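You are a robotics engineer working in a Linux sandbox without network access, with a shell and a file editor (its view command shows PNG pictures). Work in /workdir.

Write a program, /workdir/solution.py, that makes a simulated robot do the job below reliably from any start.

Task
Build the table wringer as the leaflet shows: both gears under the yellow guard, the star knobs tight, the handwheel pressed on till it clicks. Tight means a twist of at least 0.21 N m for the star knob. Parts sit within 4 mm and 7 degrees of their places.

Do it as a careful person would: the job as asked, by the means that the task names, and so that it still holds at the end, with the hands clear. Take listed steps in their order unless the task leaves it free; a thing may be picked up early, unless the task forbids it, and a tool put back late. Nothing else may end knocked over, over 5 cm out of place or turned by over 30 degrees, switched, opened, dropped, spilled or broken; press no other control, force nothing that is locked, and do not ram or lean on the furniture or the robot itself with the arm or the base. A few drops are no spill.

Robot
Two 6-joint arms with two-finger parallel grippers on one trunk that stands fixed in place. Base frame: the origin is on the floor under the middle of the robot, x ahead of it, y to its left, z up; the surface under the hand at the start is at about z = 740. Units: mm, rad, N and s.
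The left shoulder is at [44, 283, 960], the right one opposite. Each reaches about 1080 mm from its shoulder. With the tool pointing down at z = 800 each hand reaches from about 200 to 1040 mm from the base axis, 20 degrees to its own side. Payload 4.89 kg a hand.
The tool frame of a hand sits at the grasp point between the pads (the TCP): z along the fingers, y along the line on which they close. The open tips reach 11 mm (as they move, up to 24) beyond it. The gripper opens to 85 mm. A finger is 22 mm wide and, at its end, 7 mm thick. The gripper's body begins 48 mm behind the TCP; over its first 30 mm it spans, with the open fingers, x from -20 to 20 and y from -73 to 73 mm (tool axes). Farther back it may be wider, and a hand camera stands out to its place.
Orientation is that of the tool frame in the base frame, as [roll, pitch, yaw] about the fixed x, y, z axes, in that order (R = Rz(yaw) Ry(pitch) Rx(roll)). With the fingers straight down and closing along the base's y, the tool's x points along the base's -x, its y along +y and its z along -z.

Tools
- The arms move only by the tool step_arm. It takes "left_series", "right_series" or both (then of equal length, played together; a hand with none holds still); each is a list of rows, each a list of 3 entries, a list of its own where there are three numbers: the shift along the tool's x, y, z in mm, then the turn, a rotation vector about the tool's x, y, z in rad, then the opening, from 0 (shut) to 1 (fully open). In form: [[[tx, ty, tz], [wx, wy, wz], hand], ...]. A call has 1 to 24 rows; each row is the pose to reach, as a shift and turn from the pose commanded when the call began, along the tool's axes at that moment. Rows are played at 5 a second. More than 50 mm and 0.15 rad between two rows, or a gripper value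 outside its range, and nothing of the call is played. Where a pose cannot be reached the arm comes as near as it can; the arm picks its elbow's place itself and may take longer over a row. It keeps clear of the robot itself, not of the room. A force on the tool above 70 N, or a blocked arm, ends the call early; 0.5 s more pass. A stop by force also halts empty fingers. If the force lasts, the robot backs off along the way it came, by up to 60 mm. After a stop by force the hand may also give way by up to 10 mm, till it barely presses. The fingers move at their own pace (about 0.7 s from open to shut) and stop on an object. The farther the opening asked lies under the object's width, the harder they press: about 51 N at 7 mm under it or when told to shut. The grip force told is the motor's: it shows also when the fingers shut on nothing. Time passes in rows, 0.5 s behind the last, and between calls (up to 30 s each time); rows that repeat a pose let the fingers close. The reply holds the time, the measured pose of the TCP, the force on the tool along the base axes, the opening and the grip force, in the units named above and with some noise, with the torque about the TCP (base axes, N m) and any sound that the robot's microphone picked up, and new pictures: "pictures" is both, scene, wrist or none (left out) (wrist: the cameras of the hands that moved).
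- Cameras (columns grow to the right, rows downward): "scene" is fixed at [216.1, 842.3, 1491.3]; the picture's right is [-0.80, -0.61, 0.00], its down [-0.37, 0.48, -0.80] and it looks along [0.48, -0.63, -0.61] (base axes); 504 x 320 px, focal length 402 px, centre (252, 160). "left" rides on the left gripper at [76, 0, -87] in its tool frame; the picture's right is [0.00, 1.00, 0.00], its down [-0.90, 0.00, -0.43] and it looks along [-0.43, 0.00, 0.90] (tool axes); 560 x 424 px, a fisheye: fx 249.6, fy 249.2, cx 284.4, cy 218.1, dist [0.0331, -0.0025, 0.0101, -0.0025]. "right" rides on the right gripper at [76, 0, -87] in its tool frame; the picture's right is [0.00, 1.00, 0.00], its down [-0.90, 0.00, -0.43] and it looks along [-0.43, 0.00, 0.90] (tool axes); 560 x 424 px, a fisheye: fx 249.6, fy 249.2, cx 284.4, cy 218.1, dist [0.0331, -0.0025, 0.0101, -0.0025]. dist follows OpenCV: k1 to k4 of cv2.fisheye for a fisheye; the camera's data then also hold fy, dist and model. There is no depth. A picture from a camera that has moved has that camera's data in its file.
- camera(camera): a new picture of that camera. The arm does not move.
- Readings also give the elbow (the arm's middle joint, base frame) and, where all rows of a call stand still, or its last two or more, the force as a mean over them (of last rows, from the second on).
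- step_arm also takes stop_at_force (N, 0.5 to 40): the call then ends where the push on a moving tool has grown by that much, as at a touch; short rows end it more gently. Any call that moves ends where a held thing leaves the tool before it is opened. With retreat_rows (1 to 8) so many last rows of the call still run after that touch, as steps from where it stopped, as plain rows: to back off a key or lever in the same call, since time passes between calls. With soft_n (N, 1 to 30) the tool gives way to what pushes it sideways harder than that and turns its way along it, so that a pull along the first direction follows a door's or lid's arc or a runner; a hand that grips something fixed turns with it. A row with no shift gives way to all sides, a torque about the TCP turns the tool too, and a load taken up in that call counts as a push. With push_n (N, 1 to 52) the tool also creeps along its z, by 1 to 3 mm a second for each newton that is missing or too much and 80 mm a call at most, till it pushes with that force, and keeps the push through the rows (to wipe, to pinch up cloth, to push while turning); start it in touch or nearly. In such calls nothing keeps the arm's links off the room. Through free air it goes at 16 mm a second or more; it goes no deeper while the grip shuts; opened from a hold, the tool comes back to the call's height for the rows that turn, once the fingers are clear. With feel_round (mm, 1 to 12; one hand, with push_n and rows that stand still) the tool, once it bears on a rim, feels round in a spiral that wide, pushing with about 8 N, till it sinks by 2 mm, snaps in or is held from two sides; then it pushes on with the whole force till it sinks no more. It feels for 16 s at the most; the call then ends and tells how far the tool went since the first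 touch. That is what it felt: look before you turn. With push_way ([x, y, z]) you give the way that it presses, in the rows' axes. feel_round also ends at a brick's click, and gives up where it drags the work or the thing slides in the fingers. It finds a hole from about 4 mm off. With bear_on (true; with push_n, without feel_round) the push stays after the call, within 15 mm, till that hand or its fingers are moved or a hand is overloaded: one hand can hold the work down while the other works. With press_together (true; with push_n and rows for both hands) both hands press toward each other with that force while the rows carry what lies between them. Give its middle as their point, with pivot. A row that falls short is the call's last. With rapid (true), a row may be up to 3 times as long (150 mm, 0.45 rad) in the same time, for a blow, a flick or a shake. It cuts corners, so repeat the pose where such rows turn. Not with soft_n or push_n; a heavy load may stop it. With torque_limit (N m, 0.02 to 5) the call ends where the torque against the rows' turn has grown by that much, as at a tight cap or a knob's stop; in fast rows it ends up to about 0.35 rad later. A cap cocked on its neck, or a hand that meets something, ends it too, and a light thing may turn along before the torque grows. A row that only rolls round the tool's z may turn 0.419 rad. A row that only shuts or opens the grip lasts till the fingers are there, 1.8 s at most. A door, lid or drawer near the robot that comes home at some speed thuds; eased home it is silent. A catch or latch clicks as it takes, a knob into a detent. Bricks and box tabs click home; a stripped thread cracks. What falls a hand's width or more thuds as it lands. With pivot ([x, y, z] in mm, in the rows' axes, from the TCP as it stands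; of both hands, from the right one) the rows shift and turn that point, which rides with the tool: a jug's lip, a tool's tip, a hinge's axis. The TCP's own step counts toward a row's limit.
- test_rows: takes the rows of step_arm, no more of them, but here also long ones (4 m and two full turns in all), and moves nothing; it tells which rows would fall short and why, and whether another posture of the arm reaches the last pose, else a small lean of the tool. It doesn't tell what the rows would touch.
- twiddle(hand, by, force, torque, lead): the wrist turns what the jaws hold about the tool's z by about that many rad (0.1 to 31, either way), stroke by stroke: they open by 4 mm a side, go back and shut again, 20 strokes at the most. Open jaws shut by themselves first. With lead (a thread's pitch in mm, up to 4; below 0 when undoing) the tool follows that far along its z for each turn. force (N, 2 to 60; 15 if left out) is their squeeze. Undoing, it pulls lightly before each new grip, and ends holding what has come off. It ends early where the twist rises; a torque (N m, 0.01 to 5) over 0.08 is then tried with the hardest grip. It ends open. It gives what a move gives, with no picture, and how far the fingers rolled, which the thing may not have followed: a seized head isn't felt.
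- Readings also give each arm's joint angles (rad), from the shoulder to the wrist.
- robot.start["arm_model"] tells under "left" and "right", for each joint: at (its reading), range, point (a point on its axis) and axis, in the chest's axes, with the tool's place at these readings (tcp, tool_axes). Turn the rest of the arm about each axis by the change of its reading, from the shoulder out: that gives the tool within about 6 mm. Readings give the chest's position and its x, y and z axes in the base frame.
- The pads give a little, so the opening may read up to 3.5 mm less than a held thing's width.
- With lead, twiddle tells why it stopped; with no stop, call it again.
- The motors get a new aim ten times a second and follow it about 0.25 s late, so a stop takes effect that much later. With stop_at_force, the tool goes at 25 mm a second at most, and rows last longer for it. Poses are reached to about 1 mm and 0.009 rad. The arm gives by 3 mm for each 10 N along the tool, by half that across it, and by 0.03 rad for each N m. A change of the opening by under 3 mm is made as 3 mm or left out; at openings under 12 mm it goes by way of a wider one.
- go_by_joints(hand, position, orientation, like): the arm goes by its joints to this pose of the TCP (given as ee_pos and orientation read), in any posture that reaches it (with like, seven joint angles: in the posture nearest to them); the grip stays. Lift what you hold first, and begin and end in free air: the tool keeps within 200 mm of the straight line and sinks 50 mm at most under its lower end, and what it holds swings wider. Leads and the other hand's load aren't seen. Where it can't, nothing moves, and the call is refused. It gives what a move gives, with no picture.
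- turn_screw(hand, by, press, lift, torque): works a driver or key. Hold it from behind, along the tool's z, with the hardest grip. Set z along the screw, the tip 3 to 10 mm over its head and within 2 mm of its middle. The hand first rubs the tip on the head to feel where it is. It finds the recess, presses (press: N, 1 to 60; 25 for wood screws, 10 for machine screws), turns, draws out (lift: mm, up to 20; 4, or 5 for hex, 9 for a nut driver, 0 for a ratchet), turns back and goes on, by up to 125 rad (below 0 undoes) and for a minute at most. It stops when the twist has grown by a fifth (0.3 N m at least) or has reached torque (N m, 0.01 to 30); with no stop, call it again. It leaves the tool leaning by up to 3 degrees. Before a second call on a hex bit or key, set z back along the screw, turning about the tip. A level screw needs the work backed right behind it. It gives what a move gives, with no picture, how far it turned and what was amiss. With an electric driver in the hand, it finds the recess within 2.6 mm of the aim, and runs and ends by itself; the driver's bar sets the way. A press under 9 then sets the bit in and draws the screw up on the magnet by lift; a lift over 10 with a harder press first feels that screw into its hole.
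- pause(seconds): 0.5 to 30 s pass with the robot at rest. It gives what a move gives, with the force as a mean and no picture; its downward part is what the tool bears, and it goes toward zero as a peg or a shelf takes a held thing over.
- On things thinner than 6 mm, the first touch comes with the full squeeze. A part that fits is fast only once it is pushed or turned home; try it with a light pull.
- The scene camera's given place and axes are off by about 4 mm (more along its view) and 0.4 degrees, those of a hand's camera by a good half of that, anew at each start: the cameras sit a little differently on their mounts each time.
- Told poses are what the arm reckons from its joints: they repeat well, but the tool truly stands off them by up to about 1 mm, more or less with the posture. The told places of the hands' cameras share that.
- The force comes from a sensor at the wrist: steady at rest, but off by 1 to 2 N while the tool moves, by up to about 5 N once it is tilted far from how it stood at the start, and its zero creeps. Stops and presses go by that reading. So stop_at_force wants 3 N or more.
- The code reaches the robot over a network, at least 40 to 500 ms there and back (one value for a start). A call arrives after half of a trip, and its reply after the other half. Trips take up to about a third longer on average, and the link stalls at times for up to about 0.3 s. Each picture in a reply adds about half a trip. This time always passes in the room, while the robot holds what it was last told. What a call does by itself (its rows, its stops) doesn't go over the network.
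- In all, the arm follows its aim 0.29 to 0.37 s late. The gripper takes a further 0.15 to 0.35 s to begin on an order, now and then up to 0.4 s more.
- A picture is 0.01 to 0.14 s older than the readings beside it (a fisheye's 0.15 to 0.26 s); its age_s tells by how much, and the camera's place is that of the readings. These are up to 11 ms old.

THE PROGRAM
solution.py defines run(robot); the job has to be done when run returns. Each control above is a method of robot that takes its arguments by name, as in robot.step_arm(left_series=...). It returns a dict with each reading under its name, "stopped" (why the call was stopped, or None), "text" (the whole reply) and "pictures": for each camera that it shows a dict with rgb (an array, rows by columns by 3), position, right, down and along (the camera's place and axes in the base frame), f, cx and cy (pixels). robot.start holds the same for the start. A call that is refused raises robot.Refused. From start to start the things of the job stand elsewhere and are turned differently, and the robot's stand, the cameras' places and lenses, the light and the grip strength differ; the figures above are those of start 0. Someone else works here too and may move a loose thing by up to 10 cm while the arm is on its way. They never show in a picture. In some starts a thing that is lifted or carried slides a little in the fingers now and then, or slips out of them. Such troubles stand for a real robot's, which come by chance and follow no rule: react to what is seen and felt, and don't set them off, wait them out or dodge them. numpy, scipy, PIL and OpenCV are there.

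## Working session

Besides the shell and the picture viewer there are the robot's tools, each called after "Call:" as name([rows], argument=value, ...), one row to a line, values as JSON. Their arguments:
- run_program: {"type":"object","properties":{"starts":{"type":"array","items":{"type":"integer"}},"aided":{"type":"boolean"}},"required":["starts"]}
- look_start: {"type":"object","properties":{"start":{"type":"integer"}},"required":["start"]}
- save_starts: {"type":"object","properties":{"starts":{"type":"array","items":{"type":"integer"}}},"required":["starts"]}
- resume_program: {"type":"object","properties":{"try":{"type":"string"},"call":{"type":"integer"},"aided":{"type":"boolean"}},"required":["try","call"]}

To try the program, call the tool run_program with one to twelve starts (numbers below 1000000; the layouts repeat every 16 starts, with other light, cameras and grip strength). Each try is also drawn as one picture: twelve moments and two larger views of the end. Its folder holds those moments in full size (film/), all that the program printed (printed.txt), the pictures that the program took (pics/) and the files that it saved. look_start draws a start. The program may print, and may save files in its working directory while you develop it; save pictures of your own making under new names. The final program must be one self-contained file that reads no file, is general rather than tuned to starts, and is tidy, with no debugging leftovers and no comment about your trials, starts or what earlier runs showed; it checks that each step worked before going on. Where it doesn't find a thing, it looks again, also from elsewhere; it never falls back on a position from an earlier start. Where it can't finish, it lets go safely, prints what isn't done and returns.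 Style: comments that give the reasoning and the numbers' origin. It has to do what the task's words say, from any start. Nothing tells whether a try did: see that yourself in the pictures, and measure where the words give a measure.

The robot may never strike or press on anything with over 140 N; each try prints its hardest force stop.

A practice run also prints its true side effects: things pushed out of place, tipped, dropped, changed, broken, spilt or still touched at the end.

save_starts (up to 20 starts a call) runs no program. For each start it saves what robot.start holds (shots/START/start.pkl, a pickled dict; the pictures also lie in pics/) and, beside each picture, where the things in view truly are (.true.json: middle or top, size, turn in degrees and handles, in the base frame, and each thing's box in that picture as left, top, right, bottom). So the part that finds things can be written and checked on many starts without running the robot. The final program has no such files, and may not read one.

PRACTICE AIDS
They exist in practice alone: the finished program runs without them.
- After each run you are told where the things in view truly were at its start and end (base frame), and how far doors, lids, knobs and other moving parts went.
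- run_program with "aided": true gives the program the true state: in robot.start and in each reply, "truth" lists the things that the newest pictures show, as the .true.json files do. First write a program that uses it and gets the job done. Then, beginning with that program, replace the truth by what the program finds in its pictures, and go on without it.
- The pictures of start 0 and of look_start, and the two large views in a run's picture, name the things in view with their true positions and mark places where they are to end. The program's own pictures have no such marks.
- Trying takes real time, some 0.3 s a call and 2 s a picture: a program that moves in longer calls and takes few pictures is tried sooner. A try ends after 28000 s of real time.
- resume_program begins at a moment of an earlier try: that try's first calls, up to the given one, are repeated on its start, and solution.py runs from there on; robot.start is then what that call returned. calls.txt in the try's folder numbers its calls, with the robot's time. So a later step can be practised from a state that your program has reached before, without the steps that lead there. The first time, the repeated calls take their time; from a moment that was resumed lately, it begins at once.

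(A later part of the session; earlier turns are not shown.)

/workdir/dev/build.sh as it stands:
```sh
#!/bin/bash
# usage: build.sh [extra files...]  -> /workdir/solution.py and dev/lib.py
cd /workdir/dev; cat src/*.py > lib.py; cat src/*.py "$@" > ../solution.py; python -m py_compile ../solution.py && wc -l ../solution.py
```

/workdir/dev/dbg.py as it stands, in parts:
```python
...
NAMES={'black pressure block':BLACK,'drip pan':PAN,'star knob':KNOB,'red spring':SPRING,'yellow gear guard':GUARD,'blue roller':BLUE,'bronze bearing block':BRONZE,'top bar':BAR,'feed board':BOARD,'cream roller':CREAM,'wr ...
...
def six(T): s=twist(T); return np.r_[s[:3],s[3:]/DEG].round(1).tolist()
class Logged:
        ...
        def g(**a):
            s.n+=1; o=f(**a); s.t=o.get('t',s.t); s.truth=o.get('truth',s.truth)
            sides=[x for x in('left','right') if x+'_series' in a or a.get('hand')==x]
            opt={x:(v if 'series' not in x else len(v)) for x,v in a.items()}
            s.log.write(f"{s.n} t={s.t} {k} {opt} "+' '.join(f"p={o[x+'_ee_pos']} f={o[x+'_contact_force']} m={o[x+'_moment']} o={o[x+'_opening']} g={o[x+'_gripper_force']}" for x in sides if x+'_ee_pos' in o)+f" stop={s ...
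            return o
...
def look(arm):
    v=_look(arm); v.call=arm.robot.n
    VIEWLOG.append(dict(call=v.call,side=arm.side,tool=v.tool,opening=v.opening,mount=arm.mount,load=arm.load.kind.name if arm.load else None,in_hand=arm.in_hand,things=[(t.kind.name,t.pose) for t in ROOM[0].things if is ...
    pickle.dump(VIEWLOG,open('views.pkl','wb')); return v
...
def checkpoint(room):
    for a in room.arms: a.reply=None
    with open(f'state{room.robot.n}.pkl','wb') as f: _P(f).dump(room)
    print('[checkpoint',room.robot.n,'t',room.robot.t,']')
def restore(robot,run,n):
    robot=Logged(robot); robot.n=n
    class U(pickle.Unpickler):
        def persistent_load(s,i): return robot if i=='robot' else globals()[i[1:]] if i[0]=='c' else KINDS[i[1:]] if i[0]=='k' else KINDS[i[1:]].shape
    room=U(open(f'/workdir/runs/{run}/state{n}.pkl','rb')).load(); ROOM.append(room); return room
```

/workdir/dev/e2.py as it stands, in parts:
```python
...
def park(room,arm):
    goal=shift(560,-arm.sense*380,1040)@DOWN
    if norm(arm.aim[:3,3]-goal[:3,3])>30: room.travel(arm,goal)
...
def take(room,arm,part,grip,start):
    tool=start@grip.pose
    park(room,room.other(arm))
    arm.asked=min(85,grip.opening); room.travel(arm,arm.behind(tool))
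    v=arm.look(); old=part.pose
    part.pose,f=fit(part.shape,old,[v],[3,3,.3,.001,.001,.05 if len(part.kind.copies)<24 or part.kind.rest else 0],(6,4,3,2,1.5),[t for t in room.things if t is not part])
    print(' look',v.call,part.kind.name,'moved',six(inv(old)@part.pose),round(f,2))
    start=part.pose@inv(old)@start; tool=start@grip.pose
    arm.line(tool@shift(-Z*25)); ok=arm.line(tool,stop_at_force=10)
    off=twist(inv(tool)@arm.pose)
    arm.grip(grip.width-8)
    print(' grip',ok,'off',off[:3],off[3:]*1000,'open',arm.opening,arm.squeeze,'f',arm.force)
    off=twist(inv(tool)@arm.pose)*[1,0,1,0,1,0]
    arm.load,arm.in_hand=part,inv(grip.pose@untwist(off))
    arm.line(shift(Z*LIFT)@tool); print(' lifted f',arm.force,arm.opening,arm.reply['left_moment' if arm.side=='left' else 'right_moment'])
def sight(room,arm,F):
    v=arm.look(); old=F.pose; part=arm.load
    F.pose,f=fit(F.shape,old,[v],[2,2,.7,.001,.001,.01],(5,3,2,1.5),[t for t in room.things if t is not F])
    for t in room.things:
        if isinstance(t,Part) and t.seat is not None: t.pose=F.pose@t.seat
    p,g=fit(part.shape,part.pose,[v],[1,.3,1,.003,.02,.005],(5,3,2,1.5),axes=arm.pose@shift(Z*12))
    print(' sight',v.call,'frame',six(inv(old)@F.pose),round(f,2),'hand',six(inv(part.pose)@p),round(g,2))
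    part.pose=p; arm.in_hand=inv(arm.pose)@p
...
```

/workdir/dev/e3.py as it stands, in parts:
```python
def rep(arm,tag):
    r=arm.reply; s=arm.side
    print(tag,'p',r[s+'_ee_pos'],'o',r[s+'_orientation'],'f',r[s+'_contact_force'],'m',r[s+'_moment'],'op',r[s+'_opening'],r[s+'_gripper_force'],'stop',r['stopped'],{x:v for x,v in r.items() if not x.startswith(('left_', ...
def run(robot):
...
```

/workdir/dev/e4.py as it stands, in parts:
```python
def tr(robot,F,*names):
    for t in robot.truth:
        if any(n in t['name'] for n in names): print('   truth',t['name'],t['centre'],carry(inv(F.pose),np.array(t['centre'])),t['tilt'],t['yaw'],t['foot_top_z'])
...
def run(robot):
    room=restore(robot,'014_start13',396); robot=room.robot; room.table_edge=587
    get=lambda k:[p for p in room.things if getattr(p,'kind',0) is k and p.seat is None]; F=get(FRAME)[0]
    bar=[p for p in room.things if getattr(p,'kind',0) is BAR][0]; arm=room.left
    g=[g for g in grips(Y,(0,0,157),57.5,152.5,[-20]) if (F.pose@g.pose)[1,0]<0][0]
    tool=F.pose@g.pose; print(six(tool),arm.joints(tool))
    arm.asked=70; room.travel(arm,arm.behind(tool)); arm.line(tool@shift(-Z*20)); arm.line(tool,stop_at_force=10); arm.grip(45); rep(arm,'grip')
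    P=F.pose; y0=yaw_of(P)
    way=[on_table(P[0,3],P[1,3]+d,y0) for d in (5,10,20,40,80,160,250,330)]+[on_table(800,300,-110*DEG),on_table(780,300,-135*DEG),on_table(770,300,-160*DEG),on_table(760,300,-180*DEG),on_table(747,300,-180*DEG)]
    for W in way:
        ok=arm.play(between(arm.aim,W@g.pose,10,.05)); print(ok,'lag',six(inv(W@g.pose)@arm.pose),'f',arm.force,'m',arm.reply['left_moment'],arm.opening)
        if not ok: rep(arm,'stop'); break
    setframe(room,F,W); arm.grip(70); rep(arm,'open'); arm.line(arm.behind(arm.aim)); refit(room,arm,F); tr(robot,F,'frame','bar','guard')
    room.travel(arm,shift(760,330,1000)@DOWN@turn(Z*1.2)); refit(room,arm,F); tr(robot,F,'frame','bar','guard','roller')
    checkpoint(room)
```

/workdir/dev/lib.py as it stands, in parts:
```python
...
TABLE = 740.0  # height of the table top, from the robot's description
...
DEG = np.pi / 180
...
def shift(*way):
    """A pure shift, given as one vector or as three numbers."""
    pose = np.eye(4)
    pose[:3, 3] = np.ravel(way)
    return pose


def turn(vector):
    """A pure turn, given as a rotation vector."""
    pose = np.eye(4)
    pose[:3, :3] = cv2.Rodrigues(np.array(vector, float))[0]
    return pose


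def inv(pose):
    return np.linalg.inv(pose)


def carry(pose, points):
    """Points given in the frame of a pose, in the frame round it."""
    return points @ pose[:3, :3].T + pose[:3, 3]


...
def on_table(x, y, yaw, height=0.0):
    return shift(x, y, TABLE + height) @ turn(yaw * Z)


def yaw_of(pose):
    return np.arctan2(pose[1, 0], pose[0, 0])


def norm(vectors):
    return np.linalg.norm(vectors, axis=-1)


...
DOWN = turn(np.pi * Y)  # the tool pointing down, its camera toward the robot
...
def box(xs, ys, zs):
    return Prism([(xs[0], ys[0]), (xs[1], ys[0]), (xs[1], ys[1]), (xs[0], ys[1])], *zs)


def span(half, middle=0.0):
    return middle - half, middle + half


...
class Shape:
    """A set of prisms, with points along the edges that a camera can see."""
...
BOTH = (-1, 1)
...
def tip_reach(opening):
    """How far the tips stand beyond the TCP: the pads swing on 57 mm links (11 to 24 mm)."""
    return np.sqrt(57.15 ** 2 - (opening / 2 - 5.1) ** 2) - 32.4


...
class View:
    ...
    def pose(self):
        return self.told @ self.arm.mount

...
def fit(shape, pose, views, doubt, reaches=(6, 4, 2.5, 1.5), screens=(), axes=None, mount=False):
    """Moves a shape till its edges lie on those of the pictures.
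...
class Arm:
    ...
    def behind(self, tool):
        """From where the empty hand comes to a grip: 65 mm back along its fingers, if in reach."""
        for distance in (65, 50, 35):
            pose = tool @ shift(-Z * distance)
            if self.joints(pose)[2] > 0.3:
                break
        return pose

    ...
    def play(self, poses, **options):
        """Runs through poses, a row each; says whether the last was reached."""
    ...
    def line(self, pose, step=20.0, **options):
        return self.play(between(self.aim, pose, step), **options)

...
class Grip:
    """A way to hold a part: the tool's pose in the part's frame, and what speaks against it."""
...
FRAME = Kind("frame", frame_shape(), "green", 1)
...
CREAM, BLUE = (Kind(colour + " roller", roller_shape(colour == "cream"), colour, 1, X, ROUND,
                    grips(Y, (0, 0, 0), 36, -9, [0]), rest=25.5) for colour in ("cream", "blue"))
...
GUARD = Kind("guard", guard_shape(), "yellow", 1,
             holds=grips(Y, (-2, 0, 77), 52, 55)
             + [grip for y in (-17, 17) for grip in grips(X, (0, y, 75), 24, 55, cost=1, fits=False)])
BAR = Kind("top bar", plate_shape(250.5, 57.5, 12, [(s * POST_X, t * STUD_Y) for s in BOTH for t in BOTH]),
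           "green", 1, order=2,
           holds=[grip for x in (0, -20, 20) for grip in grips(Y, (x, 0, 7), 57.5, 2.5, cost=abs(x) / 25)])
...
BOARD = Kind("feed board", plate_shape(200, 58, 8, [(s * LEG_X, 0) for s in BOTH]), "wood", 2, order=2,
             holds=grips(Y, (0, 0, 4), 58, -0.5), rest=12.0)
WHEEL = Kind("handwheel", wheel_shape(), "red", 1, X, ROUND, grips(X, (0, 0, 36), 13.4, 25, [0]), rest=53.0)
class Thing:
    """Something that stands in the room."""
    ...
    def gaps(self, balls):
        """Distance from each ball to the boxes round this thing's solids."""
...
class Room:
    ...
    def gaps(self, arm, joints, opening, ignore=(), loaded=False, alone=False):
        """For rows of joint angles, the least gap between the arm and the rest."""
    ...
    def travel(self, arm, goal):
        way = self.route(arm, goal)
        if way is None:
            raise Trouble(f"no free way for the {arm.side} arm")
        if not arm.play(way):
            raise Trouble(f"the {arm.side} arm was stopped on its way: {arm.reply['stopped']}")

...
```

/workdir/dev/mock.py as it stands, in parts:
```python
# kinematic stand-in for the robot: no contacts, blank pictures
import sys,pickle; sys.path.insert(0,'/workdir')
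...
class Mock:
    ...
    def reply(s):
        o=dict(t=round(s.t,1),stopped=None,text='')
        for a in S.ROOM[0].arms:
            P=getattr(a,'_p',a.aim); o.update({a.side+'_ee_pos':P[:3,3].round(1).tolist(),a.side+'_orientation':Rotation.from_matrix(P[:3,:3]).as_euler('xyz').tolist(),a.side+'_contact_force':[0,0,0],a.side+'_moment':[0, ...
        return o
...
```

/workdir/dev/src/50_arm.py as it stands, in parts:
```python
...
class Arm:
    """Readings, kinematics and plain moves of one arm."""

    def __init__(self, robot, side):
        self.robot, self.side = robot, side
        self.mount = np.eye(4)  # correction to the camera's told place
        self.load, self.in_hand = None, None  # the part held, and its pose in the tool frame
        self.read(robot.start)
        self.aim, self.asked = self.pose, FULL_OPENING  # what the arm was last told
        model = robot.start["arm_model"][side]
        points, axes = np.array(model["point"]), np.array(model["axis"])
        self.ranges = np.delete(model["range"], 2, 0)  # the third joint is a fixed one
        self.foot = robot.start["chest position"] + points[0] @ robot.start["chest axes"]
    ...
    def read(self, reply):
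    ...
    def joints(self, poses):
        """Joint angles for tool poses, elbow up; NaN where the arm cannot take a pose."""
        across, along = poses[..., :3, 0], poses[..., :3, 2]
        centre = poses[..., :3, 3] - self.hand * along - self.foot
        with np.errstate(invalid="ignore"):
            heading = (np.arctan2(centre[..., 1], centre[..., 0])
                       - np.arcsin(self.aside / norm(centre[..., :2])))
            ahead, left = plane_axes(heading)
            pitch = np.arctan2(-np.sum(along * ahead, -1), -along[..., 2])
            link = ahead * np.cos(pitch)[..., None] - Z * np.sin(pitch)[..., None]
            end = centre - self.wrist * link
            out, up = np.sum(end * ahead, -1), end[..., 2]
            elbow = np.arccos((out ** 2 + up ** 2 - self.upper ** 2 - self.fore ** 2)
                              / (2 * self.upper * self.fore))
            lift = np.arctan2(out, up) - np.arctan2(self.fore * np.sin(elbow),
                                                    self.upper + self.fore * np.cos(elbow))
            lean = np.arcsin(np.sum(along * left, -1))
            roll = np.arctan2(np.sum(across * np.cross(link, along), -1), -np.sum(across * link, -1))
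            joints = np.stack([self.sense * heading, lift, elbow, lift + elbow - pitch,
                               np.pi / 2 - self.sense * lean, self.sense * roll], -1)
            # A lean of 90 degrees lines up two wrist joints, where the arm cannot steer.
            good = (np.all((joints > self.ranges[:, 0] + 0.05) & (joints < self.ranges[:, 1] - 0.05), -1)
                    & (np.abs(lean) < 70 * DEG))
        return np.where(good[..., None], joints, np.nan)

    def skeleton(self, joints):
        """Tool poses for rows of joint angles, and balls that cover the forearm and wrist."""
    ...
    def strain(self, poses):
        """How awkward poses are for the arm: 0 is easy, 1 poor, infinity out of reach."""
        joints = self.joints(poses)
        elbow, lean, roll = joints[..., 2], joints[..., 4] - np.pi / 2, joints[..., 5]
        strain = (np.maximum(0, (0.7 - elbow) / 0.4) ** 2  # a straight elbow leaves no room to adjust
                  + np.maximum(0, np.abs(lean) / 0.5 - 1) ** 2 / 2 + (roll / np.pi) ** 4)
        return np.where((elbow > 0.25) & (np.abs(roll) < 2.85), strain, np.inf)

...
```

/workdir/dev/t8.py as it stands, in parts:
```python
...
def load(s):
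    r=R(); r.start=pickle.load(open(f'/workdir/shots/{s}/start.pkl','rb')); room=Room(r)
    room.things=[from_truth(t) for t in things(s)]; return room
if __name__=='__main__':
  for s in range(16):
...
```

```bash
cd /workdir/dev; python - <<'E'
s=open('src/50_arm.py').read()
s=s.replace("""            link = ahead * np.cos(pitch)""","""            pitch = pitch + np.pi * self.flipped
            link = ahead * np.cos(pitch)""",1)
s=s.replace("""                               np.pi / 2 - self.sense * lean, self.sense * roll], -1)""","""                               (np.pi / 2 - self.sense * lean) * (-1) ** self.flipped,
                               self.sense * roll], -1)""")
s=s.replace("(np.abs(lean) < 70 * DEG)","(np.abs(lean) < 76 * DEG)")
s=s.replace("elbow, lean, roll = joints[..., 2], joints[..., 4] - np.pi / 2, joints[..., 5]","elbow, lean, roll = joints[..., 2], np.abs(joints[..., 4]) - np.pi / 2, joints[..., 5]")
s=s.replace('''    """Readings, kinematics and plain moves of one arm."""
''','''    """Readings, kinematics and plain moves of one arm."""

    flipped = False  # the wrist's other posture, in which it stands above a level hand
''')
open('src/50_arm.py','w').write(s)
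E
./build.sh dbg.py e2.py; cat > t12.py <<'E'
from t8 import *
import sys
def face_grips():
    G=[]
    for s in BOTH:
        for phi in (-30,-15,0,10,20,28):
            d=np.array([np.cos(phi*DEG),s*np.sin(phi*DEG),0]); n=np.array([-s*d[1],s*d[0],0])*1.0
            tip=np.array([-80,0,4])+n*21*1+d*(8 if phi>=0 else -2)
            for c in BOTH:
                P=shift(tip-d*tip_reach(8)); P[:3,:3]=np.c_[np.cross(c*Z,d),c*Z,d]; g=Grip(P,8,0,True,0); g.phi=phi; g.opening=16; G.append(g)
    return G
FG=face_grips()
if __name__=='__main__':
 for s in map(int,sys.argv[1:]):
    room=load(s); get=lambda k:[p for p in room.things if getattr(p,'kind',0) is k]; F=get(FRAME)[0]; P0=F.pose
    m=(get(CREAM)[0].pose+get(BLUE)[0].pose)/2
    rest=Thing(Shape([box(span(65),span(58),(0,18))]),on_table(m[0,3],m[1,3],yaw_of(m)))
    guard=get(GUARD)[0]; bar=get(BAR)[0]; room.things=[F,rest,guard,bar]; arm=room.left; arm.flipped=True
    base=np.sign(yaw_of(P0))*np.pi/2
    J=arm.joints(np.array([on_table(900,100,-1,76)@FG[3].pose])); assert np.isnan(J).any() or np.allclose(arm.skeleton(J)[0][0],on_table(900,100,-1,76)@FG[3].pose,atol=1e-6)
    print('layout',s,'frame',P0[:2,3].round(),round((yaw_of(P0)-base)/DEG),'rest',m[:2,3].round(),round(yaw_of(m)/DEG+90))
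    for dl in (0,10,20,30):
        row=[]
        for y in range(-100,251,50):
            for x in range(700,1000,5):
                F.pose=on_table(x,y,base+dl*DEG)
                foot=np.array([(a,b,8,0) for a in np.linspace(-164.5,134.5,20) for b in (-79.3,79.3)]+[(a,b,8,0) for a in (-164.5,134.5) for b in np.linspace(-79,79,10)]+[(0,0,8,0)]); foot[:,:3]=carry(F.pose,foot[:,:3])
                if x>m[0,3]+60 and rest.gaps(foot).min()>10: break
            guard.pose=F.pose@shift(-141,0,38); bar.pose=F.pose@shift(0,0,150); r=''
            for side in BOTH:
                best=np.inf
                T=np.array([F.pose@shift(0,side*63,80)@c@g.pose for c in BOARD.copies for g in FG]); st=arm.strain(T)
                for i in np.argsort(st):
                    if st[i]==np.inf: break
                    if room.gaps(arm,arm.joints(T[i:i+1]),16,alone=True)[0]>4: best=st[i]; break
                r+=f' {best:3.1f}'
            row.append(f'{x},{y}:{r}')
        print('  d',dl,' | '.join(row))
E
python t12.py 13 1 5 2 8
```

```text
1026 ../solution.py
layout 13 frame [852. -39.] 3 rest [663.  -4.] -1
  d 0 815,-100: inf inf | 815,-50: 0.5 inf | 815,0: 0.7 inf | 815,50: 1.0 inf | 815,100: 1.2 inf | 815,150: inf inf | 810,200: inf inf | 725,250: inf inf
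  d 10 840,-100: inf 0.9 | 835,-50: 0.2 1.1 | 825,0: 0.3 1.3 | 815,50: 0.4 inf | 810,100: 0.6 inf | 800,150: 0.9 inf | 790,200: 1.2 inf | 725,250: inf inf
  d 20 865,-100: 1.3 0.5 | 860,-50: 0.9 0.6 | 840,0: 0.1 0.8 | 825,50: 0.1 1.0 | 805,100: 0.2 1.2 | 785,150: 0.3 inf | 770,200: 0.6 inf | 725,250: 1.0 inf
  d 30 885,-100: 0.7 0.2 | 885,-50: 0.8 0.3 | 860,0: 0.1 0.4 | 830,50: 0.1 0.6 | 805,100: 0.1 0.7 | 775,150: 0.1 1.0 | 745,200: 0.2 1.3 | 725,250: 0.4 inf
layout 1 frame [949.  72.] 6 rest [764.  14.] 5
  d 0 920,-100: inf inf | 920,-50: 0.6 inf | 920,0: 0.7 inf | 920,50: 0.9 inf | 920,100: 1.1 inf | 915,150: 1.4 inf | 910,200: inf inf | 825,250: inf inf
  d 10 940,-100: inf inf | 935,-50: 0.7 inf | 925,0: 0.3 inf | 915,50: 0.4 inf | 905,100: 0.6 inf | 895,150: 0.8 inf | 890,200: 1.0 inf | 825,250: 1.4 inf
  d 20 965,-100: 1.3 inf | 960,-50: inf inf | 945,0: 0.1 1.3 | 925,50: 0.1 1.0 | 905,100: 0.2 1.2 | 890,150: 0.3 1.4 | 870,200: 0.5 inf | 825,250: 0.7 inf
  d 30 985,-100: 0.7 1.0 | 980,-50: 0.9 0.5 | 970,0: 0.6 0.4 | 940,50: 0.1 0.5 | 910,100: 0.1 0.7 | 885,150: 0.1 0.9 | 855,200: 0.1 1.1 | 825,250: 0.2 1.4
layout 5 frame [987. -81.] -9 rest [734.   4.] -11
  d 0 895,-100: inf inf | 895,-50: 0.5 inf | 895,0: 0.7 inf | 895,50: 0.9 inf | 895,100: 1.1 inf | 895,150: 1.4 inf | 890,200: inf inf | 795,250: inf inf
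  d 10 920,-100: inf inf | 915,-50: 0.7 inf | 905,0: 0.3 inf | 895,50: 0.4 inf | 890,100: 0.6 inf | 875,150: 0.8 inf | 870,200: 1.0 inf | 795,250: inf inf
  d 20 940,-100: 1.3 inf | 940,-50: 0.9 1.3 | 920,0: 0.1 0.8 | 905,50: 0.1 1.0 | 885,100: 0.2 1.2 | 865,150: 0.3 1.4 | 850,200: 0.5 inf | 795,250: 0.8 inf
  d 30 955,-100: 0.7 0.2 | 965,-50: 0.9 0.3 | 940,0: 0.1 0.4 | 910,50: 0.1 0.5 | 880,100: 0.1 0.7 | 855,150: 0.1 0.9 | 825,200: 0.1 1.1 | 795,250: 0.3 1.4
layout 2 frame [861. -60.] -5 rest [685.  -7.] 5
  d 0 840,-100: inf inf | 840,-50: inf 0.5 | 840,0: inf 0.7 | 840,50: inf 0.9 | 840,100: inf 1.2 | 835,150: inf inf | 830,200: inf inf | 745,250: inf inf
  d 10 855,-100: 1.1 inf | 850,-50: 1.1 0.2 | 840,0: 1.3 0.3 | 830,50: inf 0.4 | 825,100: inf 0.6 | 815,150: inf 0.9 | 805,200: inf 1.2 | 745,250: inf inf
  d 20 875,-100: 0.5 inf | 870,-50: 0.6 0.9 | 855,0: 0.8 0.1 | 840,50: 1.0 0.1 | 820,100: 1.2 0.2 | 800,150: inf 0.3 | 785,200: inf 0.6 | 765,250: inf 0.9
  d 30 895,-100: 0.2 inf | 890,-50: 0.3 inf | 880,0: 0.4 0.1 | 845,50: 0.5 0.1 | 820,100: 0.7 0.1 | 790,150: 1.0 0.1 | 760,200: 1.3 0.2 | 745,250: inf 0.3
layout 8 frame [ 961. -140.] 5 rest [755.   5.] 2
  d 0 905,-100: inf inf | 905,-50: 0.5 inf | 905,0: 0.7 inf | 905,50: 0.9 inf | 905,100: 1.1 inf | 905,150: 1.4 inf | 900,200: inf inf | 815,250: inf inf
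  d 10 930,-100: inf inf | 925,-50: 0.7 inf | 915,0: 0.3 inf | 905,50: 0.4 inf | 900,100: 0.6 inf | 890,150: 0.8 inf | 880,200: 1.0 inf | 815,250: inf inf
  d 20 955,-100: 1.3 inf | 950,-50: inf inf | 930,0: 0.1 0.9 | 915,50: 0.1 1.0 | 895,100: 0.2 1.2 | 880,150: 0.3 1.4 | 860,200: 0.5 inf | 815,250: 0.8 inf
  d 30 975,-100: 0.7 0.6 | 975,-50: 0.9 0.4 | 955,0: 0.1 0.4 | 925,50: 0.1 0.5 | 900,100: 0.1 0.7 | 870,150: 0.1 0.9 | 840,200: 0.1 1.1 | 815,250: 0.3 1.4
```

```bash
cd /workdir/dev; cat > e6.py <<'E'
def run(robot):
    room=restore(robot,'014_start13',396); robot=room.robot; room.table_edge=587
    get=lambda k:[p for p in room.things if getattr(p,'kind',0) is k and p.seat is None]; F=get(FRAME)[0]
    arm=room.right; W=get(WHEEL)[0]; park(room,room.left); V=[]
    for p,r in[((720,-200,920),0),((720,-330,920),0),((760,-267,900),0)]:
        arm.asked=85; room.travel(arm,shift(p)@DOWN@turn(Z*r)); V.append(arm.look())
    W.pose,f=fit(W.shape,W.pose,V,[5,5,3,.02,.02,.05],(8,6,4,3,2,1.5)); print('wheel',six(W.pose),f)
    for t in robot.truth:
        if t['name'] not in NAMES: print(t)
    W.pose=on_table(*W.pose[:2,3],yaw_of(W.pose),W.pose[2,3]-TABLE)
    grip=[g for g in WHEEL.holds if (W.pose@g.pose)[0,0]<0][0]
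    take(room,arm,W,grip,W.pose)
    seat=shift(148.2,0,65)@turn(X*50*DEG); print(six(F.pose@seat@grip.pose))
    at=lambda d:F.pose@shift(X*d)@seat@inv(arm.in_hand)
    E=lambda:(shift(-seat[:3,3])@inv(F.pose)@W.pose)[:3,3]
    room.travel(arm,at(45)); sight(room,arm,F); arm.line(at(24)); sight(room,arm,F); arm.line(at(22)); print(E()); checkpoint(room)
    arm.line(at(-2),4,stop_at_force=7); print('touch',E()); rep(arm,'touch'); arm.look(); tr(robot,F,'wheel')
    way=lambda:(arm.aim[:3,:3].T@-F.pose[:3,0]).tolist()
    arm.play([arm.aim]*2,push_n=10,feel_round=3,push_way=way()); arm.aim=arm.pose; print('feel',E()); rep(arm,'feel'); arm.look(); tr(robot,F,'wheel')
    checkpoint(room)
    A=arm.aim
    for d in range(1,12):
        arm.line(shift(-F.pose[:3,0]*d)@A); print('push',d,E(),arm.force,arm.reply['right_moment'],arm.opening,{x:v for x,v in arm.reply.items() if not x.startswith(('left_','right_','left joints','right joints','chest','pictures','truth','text','taken'))})
        if norm(arm.force)>36: break
    arm.look(); tr(robot,F,'wheel','frame'); print(arm.reply['text'][-300:])
    arm.aim=arm.aim; arm.line(arm.pose); arm.load=None; arm.grip(26); arm.line(arm.behind(arm.aim)); arm.look(); tr(robot,F,'wheel','frame'); checkpoint(room)
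E
./build.sh dbg.py e2.py e3.py e4.py e5.py e6.py; python mock.py 13 | grep -v push | cut -c1-150
```

```text
1149 ../solution.py
wheel [699.0, -267.0, 793.0, 0.0, 0.0, -90.0] 0.0
 look 405 handwheel moved [0.0, 0.0, 0.0, 0.0, 0.0, 0.0] 0.0
 grip True off [0.   0.   0.03] [ 0. -0. -0.] open 5.4 0 f [0 0 0]
 lifted f [0 0 0] 5.4 [0, 0, 0]
[820.9, -188.8, 837.3, -3.5, 130.0, 1.6]
 sight 411 frame [0.0, -0.0, 0.0, 0.0, 0.0, 0.0] 0.0 hand [0.0, 0.0, 0.0, -0.0, -0.0, -0.0] 0.0
 sight 413 frame [0.0, -0.0, 0.0, 0.0, 0.0, 0.0] 0.0 hand [0.0, 0.0, -0.0, -0.0, -0.0, -0.0] 0.0
[21.98 -0.02  0.01]
[checkpoint 414 t 20.8 ]
touch [-2.05 -0.04  0.02]
touch p [820.8, -186.8, 837.3] o [-3.140845548671437, 0.8718484197544263, -3.0876179986933554] f [0, 0, 0] m [0, 0, 0] op 5.4 0 stop None {'t': 23.0}
feel [-2.05 -0.04  0.02]
feel p [820.8, -186.8, 837.3] o [-3.140845548671437, 0.8718484197544263, -3.0876179986933554] f [0, 0, 0] m [0, 0, 0] op 5.4 0 stop None {'t': 24.4}
[checkpoint 418 t 24.4 ]

[checkpoint 434 t 41.8 ]
```

Call:
resume_program(try="014_start13", call=396, aided=true)

```text
start 13: the program ran to its end; ended at 877 s after 38 calls; force stops 0; side effects: none; picture: runs/017_start13/film.png
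truly, at the start (base frame, mm): wringer frame middle [851.0, -24.0, 827.0], turned -87.0 degrees; drip pan middle [938.0, 333.0, 748.0], turned -14.0 degrees; bronze bearing block middle [829.0, 245.0, 750.0], turned 141.0 degrees; black pressure block middle [784.0, -543.0, 754.0], turned -157.0 degrees; red spring middle [687.0, 231.0, 750.0], turned -79.0 degrees; bronze bearing block middle [1015.0, -16.0, 750.0], turned -122.0 degrees; black pressure block middle [723.0, -444.0, 754.0], turned 1.0 degrees; red spring middle [619.0, 224.0, 750.0], turned -4.0 degrees; cream roller middle [695.0, -7.0, 766.0], turned -1.0 degrees; blue roller middle [632.0, 7.0, 766.0], turned -1.0 degrees; feed board middle [937.0, -295.0, 756.0], turned 3.0 degrees; feed board middle [941.0, -385.0, 756.0], turned 3.0 degrees; yellow gear guard middle [972.0, 160.0, 784.0], turned -6.0 degrees; top bar middle [828.0, 489.0, 746.0], turned -161.0 degrees; star knob middle [769.0, 209.0, 749.0], turned 135.0 degrees; star knob middle [641.0, 531.0, 749.0], turned 71.0 degrees
truly, at the end (base frame, mm): wringer frame middle [851.0, -24.0, 827.0], turned -87.0 degrees; drip pan middle [851.0, -39.0, 762.0], turned -87.0 degrees; bronze bearing block middle [846.0, 76.0, 786.0], turned 93.0 degrees; black pressure block middle [846.0, 76.0, 863.0], turned -87.0 degrees; red spring middle [847.0, 76.0, 878.0], turned -71.0 degrees; bronze bearing block middle [859.0, -153.0, 786.0], turned -87.0 degrees; black pressure block middle [859.0, -154.0, 863.0], turned 93.0 degrees; cream roller middle [852.0, -41.0, 804.0], turned 3.0 degrees; blue roller middle [852.0, -27.0, 840.0], turned 3.0 degrees; feed board middle [937.0, -295.0, 756.0], turned 3.0 degrees; feed board middle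 [941.0, -385.0, 756.0], turned 3.0 degrees; yellow gear guard middle [844.0, 102.0, 822.0], turned -87.0 degrees; top bar middle [852.0, -39.0, 896.0], turned 93.0 degrees; star knob middle [867.0, 77.0, 911.0], turned 142.0 degrees; star knob middle [641.0, 531.0, 749.0], turned 71.0 degrees; red handwheel middle [861.0, -205.0, 800.0], turned 16.0 degrees
166.79   12.07] 0 -91.0 [740.0, 764.0]
feel [ 2.59  0.73 -1.06]
feel p [823.1, -189.4, 834.7] o [-3.077, 0.887, -3.075] f [-0.4, -6.2, 0.8] m [-0.1, 0.05, -0.01] op 14.0 37.6 stop stopped in row 2 (right hand): it sank and bears again, or is held from two sides; the commanded pose is now the measured one {'t': 858.7, 'the right tool went since the first touch': [0.9, 1.6, -1.7]}
   truth red handwheel [861.0, -203.0, 805.0] [163.89   0.58  65.2 ] 87 -2.0 [741.0, 870.0]
   truth wheel stand [697.0, -267.0, 752.0] [ 218.35 -166.79   12.07] 0 -91.0 [740.0, 764.0]
[checkpoint 418 t 858.7 ]
push 1 [ 2.59  0.77 -1.14] [-1.5 -8.3  1.1] [-0.11, 0.08, -0.02] 14.0 {'stopped': None, 't': 860.2}
push 2 [ 1.3   1.01 -1.26] [-1.1 -7.6  1.1] [-0.1, 0.1, 0.0] 14.0 {'stopped': None, 't': 861.3}
push 3 [ 0.08  0.78 -1.06] [-1.1 -8.5  0.7] [-0.14, 0.05, 0.01] 14.0 {'stopped': None, 't': 862.4}
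push 4 [ 0.02  0.72 -1.12] [ -1.6 -10.2   0.7] [-0.17, 0.02, -0.01] 14.0 {'stopped': None, 't': 863.4}
push 5 [ 0.02  0.72 -1.12] [ -1.3 -11.8   0.8] [-0.24, 0.03, -0.09] 14.0 {'stopped': None, 't': 864.5}
push 6 [ 0.02  0.79 -1.04] [ -1.4 -11.8   0.9] [-0.24, 0.04, -0.09] 14.0 {'stopped': None, 't': 865.5}
push 7 [ 0.07  0.85 -0.97] [ -0.9 -14.    0.9] [-0.29, 0.05, -0.14] 14.0 {'stopped': None, 't': 866.6}
push 8 [ 0.    0.79 -0.92] [ -0.3 -16.    1. ] [-0.38, 0.07, -0.25] 14.0 {'stopped': None, 't': 867.7}
push 9 [-0.49  0.86 -1.09] [ -2.8 -19.3   1.5] [-0.4, 0.13, -0.28] 14.0 {'stopped': None, 't': 868.7}
push 10 [-0.49  0.79 -1.16] [ -3.2 -19.9   1.1] [-0.43, 0.12, -0.31] 14.0 {'stopped': None, 't': 869.8}
push 11 [-0.6   0.7  -1.16] [ -2.8 -22.2   1.1] [-0.44, 0.13, -0.33] 14.0 {'stopped': None, 't': 870.9}
   truth wringer frame [851.0, -24.0, 827.0] [-15.38   0.86  87.23] 0 -87.0 [740.0, 915.0]
   truth red handwheel [860.0, -201.0, 806.0] [161.84  -0.31  66.2 ] 86 -5.0 [740.0, 871.0]
   truth wheel stand [697.0, -267.0, 752.0] [ 218.35 -166.79   12.07] 0 -91.0 [740.0, 764.0]
ipper_force: 37.5
right_joint angles: [0.185, 0.869, 0.0, 1.67, 3.412, 1.751, 0.077]
right_elbow: [378.0, -352.9, 1234.1]
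right joints allow a turn about the tool's z of: [2.967, -3.142]
chest position: [-0.0, -0.5, 960.0]
chest axes: [[1.0, 0.0, 0.0001], [0.0, 1.0, 0.0005], [-0.0001, -0.0005, 1.0]]
   truth wringer frame [851.0, -24.0, 827.0] [-15.38   0.86  87.23] 0 -87.0 [740.0, 915.0]
   truth red handwheel [861.0, -205.0, 800.0] [165.89   0.47  60.2 ] 101 16.0 [733.0, 867.0]
[checkpoint 434 t 876.0 ]
```

```bash
cd /workdir; cut -c1-400 runs/017_start13/printed.txt | head -22; cd dev; python vw.py 017_start13
```

```text
wheel [699.4, -266.6, 791.3, 0.2, 0.1, -91.0] 0.7270648642623567
{'name': 'red handwheel', 'centre': [699.0, -280.0, 793.0], 'size': [90.0, 90.0, 56.0], 'yaw': 179.0, 'tilt': 90, 'foot_top_z': [746.0, 840.0]}
{'name': 'wheel stand', 'centre': [697.0, -267.0, 752.0], 'size': [56.0, 100.0, 24.0], 'yaw': -91.0, 'tilt': 0, 'foot_top_z': [740.0, 764.0]}
 look 405 handwheel moved [0.3, 0.0, 0.0, 0.0, 0.0, 0.4] 0.97
 grip True off [0.27 1.02 0.46] [ 0.62 -5.   -3.1 ] open 14.0 37.1 f [-1.3  0.7  0.9]
 lifted f [-0.3  0.5 -0.7] 14.0 [-0.06, -0.05, 0.01]
[820.9, -188.8, 837.3, -3.5, 130.0, 1.6]
 sight 411 frame [0.5, -0.3, -0.6, 0.0, 0.0, 0.2] 0.55 hand [-0.3, -0.7, 0.4, -0.4, -0.0, -0.2] 0.9
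 sight 413 frame [0.0, 0.3, 0.1, 0.0, 0.0, 0.0] 0.53 hand [0.2, 0.2, 0.5, 0.1, -0.1, 0.1] 0.91
[20.79 -0.54 -0.25]
[checkpoint 414 t 839.6 ]
touch [13.21 -0.43  0.13]
touch p [822.8, -203.0, 836.1] o [-3.136, 0.883, -3.073] f [0.0, 0.3, 1.1] m [-0.12, 0.01, -0.04] op 14.0 37.3 stop stopped in row 4 (right hand): the force on the tool changed by as much as was asked; the commanded pose now lies on the row's line, as far along as the tool got {'t': 841.4}
   truth red handwheel [861.0, -214.0, 806.0] [174.87  -0.06  66.2 ] 89 2.0 [742.0, 870.0]
   truth wheel stand [697.0, -267.0, 752.0] [ 218.35 -166.79   12.07] 0 -91.0 [740.0, 764.0]
feel [ 2.59  0.73 -1.06]
feel p [823.1, -189.4, 834.7] o [-3.077, 0.887, -3.075] f [-0.4, -6.2, 0.8] m [-0.1, 0.05, -0.01] op 14.0 37.6 stop stopped in row 2 (right hand): it sank and bears again, or is held from two sides; the commanded pose is now the measured one {'t': 858.7, 'the right tool went since the first touch': [0.9, 1.6, -1.7]}
   truth red handwheel [861.0, -203.0, 805.0] [163.89   0.58  65.2 ] 87 -2.0 [741.0, 870.0]
   truth wheel stand [697.0, -267.0, 752.0] [ 218.35 -166.79   12.07] 0 -91.0 [740.0, 764.0]
[checkpoint 418 t 858.7 ]
push 1 [ 2.59  0.77 -1.14] [-1.5 -8.3  1.1] [-0.11, 0.08, -0.02] 14.0 {'stopped': None, 't': 860.2}
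push 2 [ 1.3   1.01 -1.26] [-1.1 -7.6  1.1] [-0.1, 0.1, 0.0] 14.0 {'stopped': None, 't': 861.3}
[399, 401, 403, 405, 411, 413, 416, 418, 430, 434]
```

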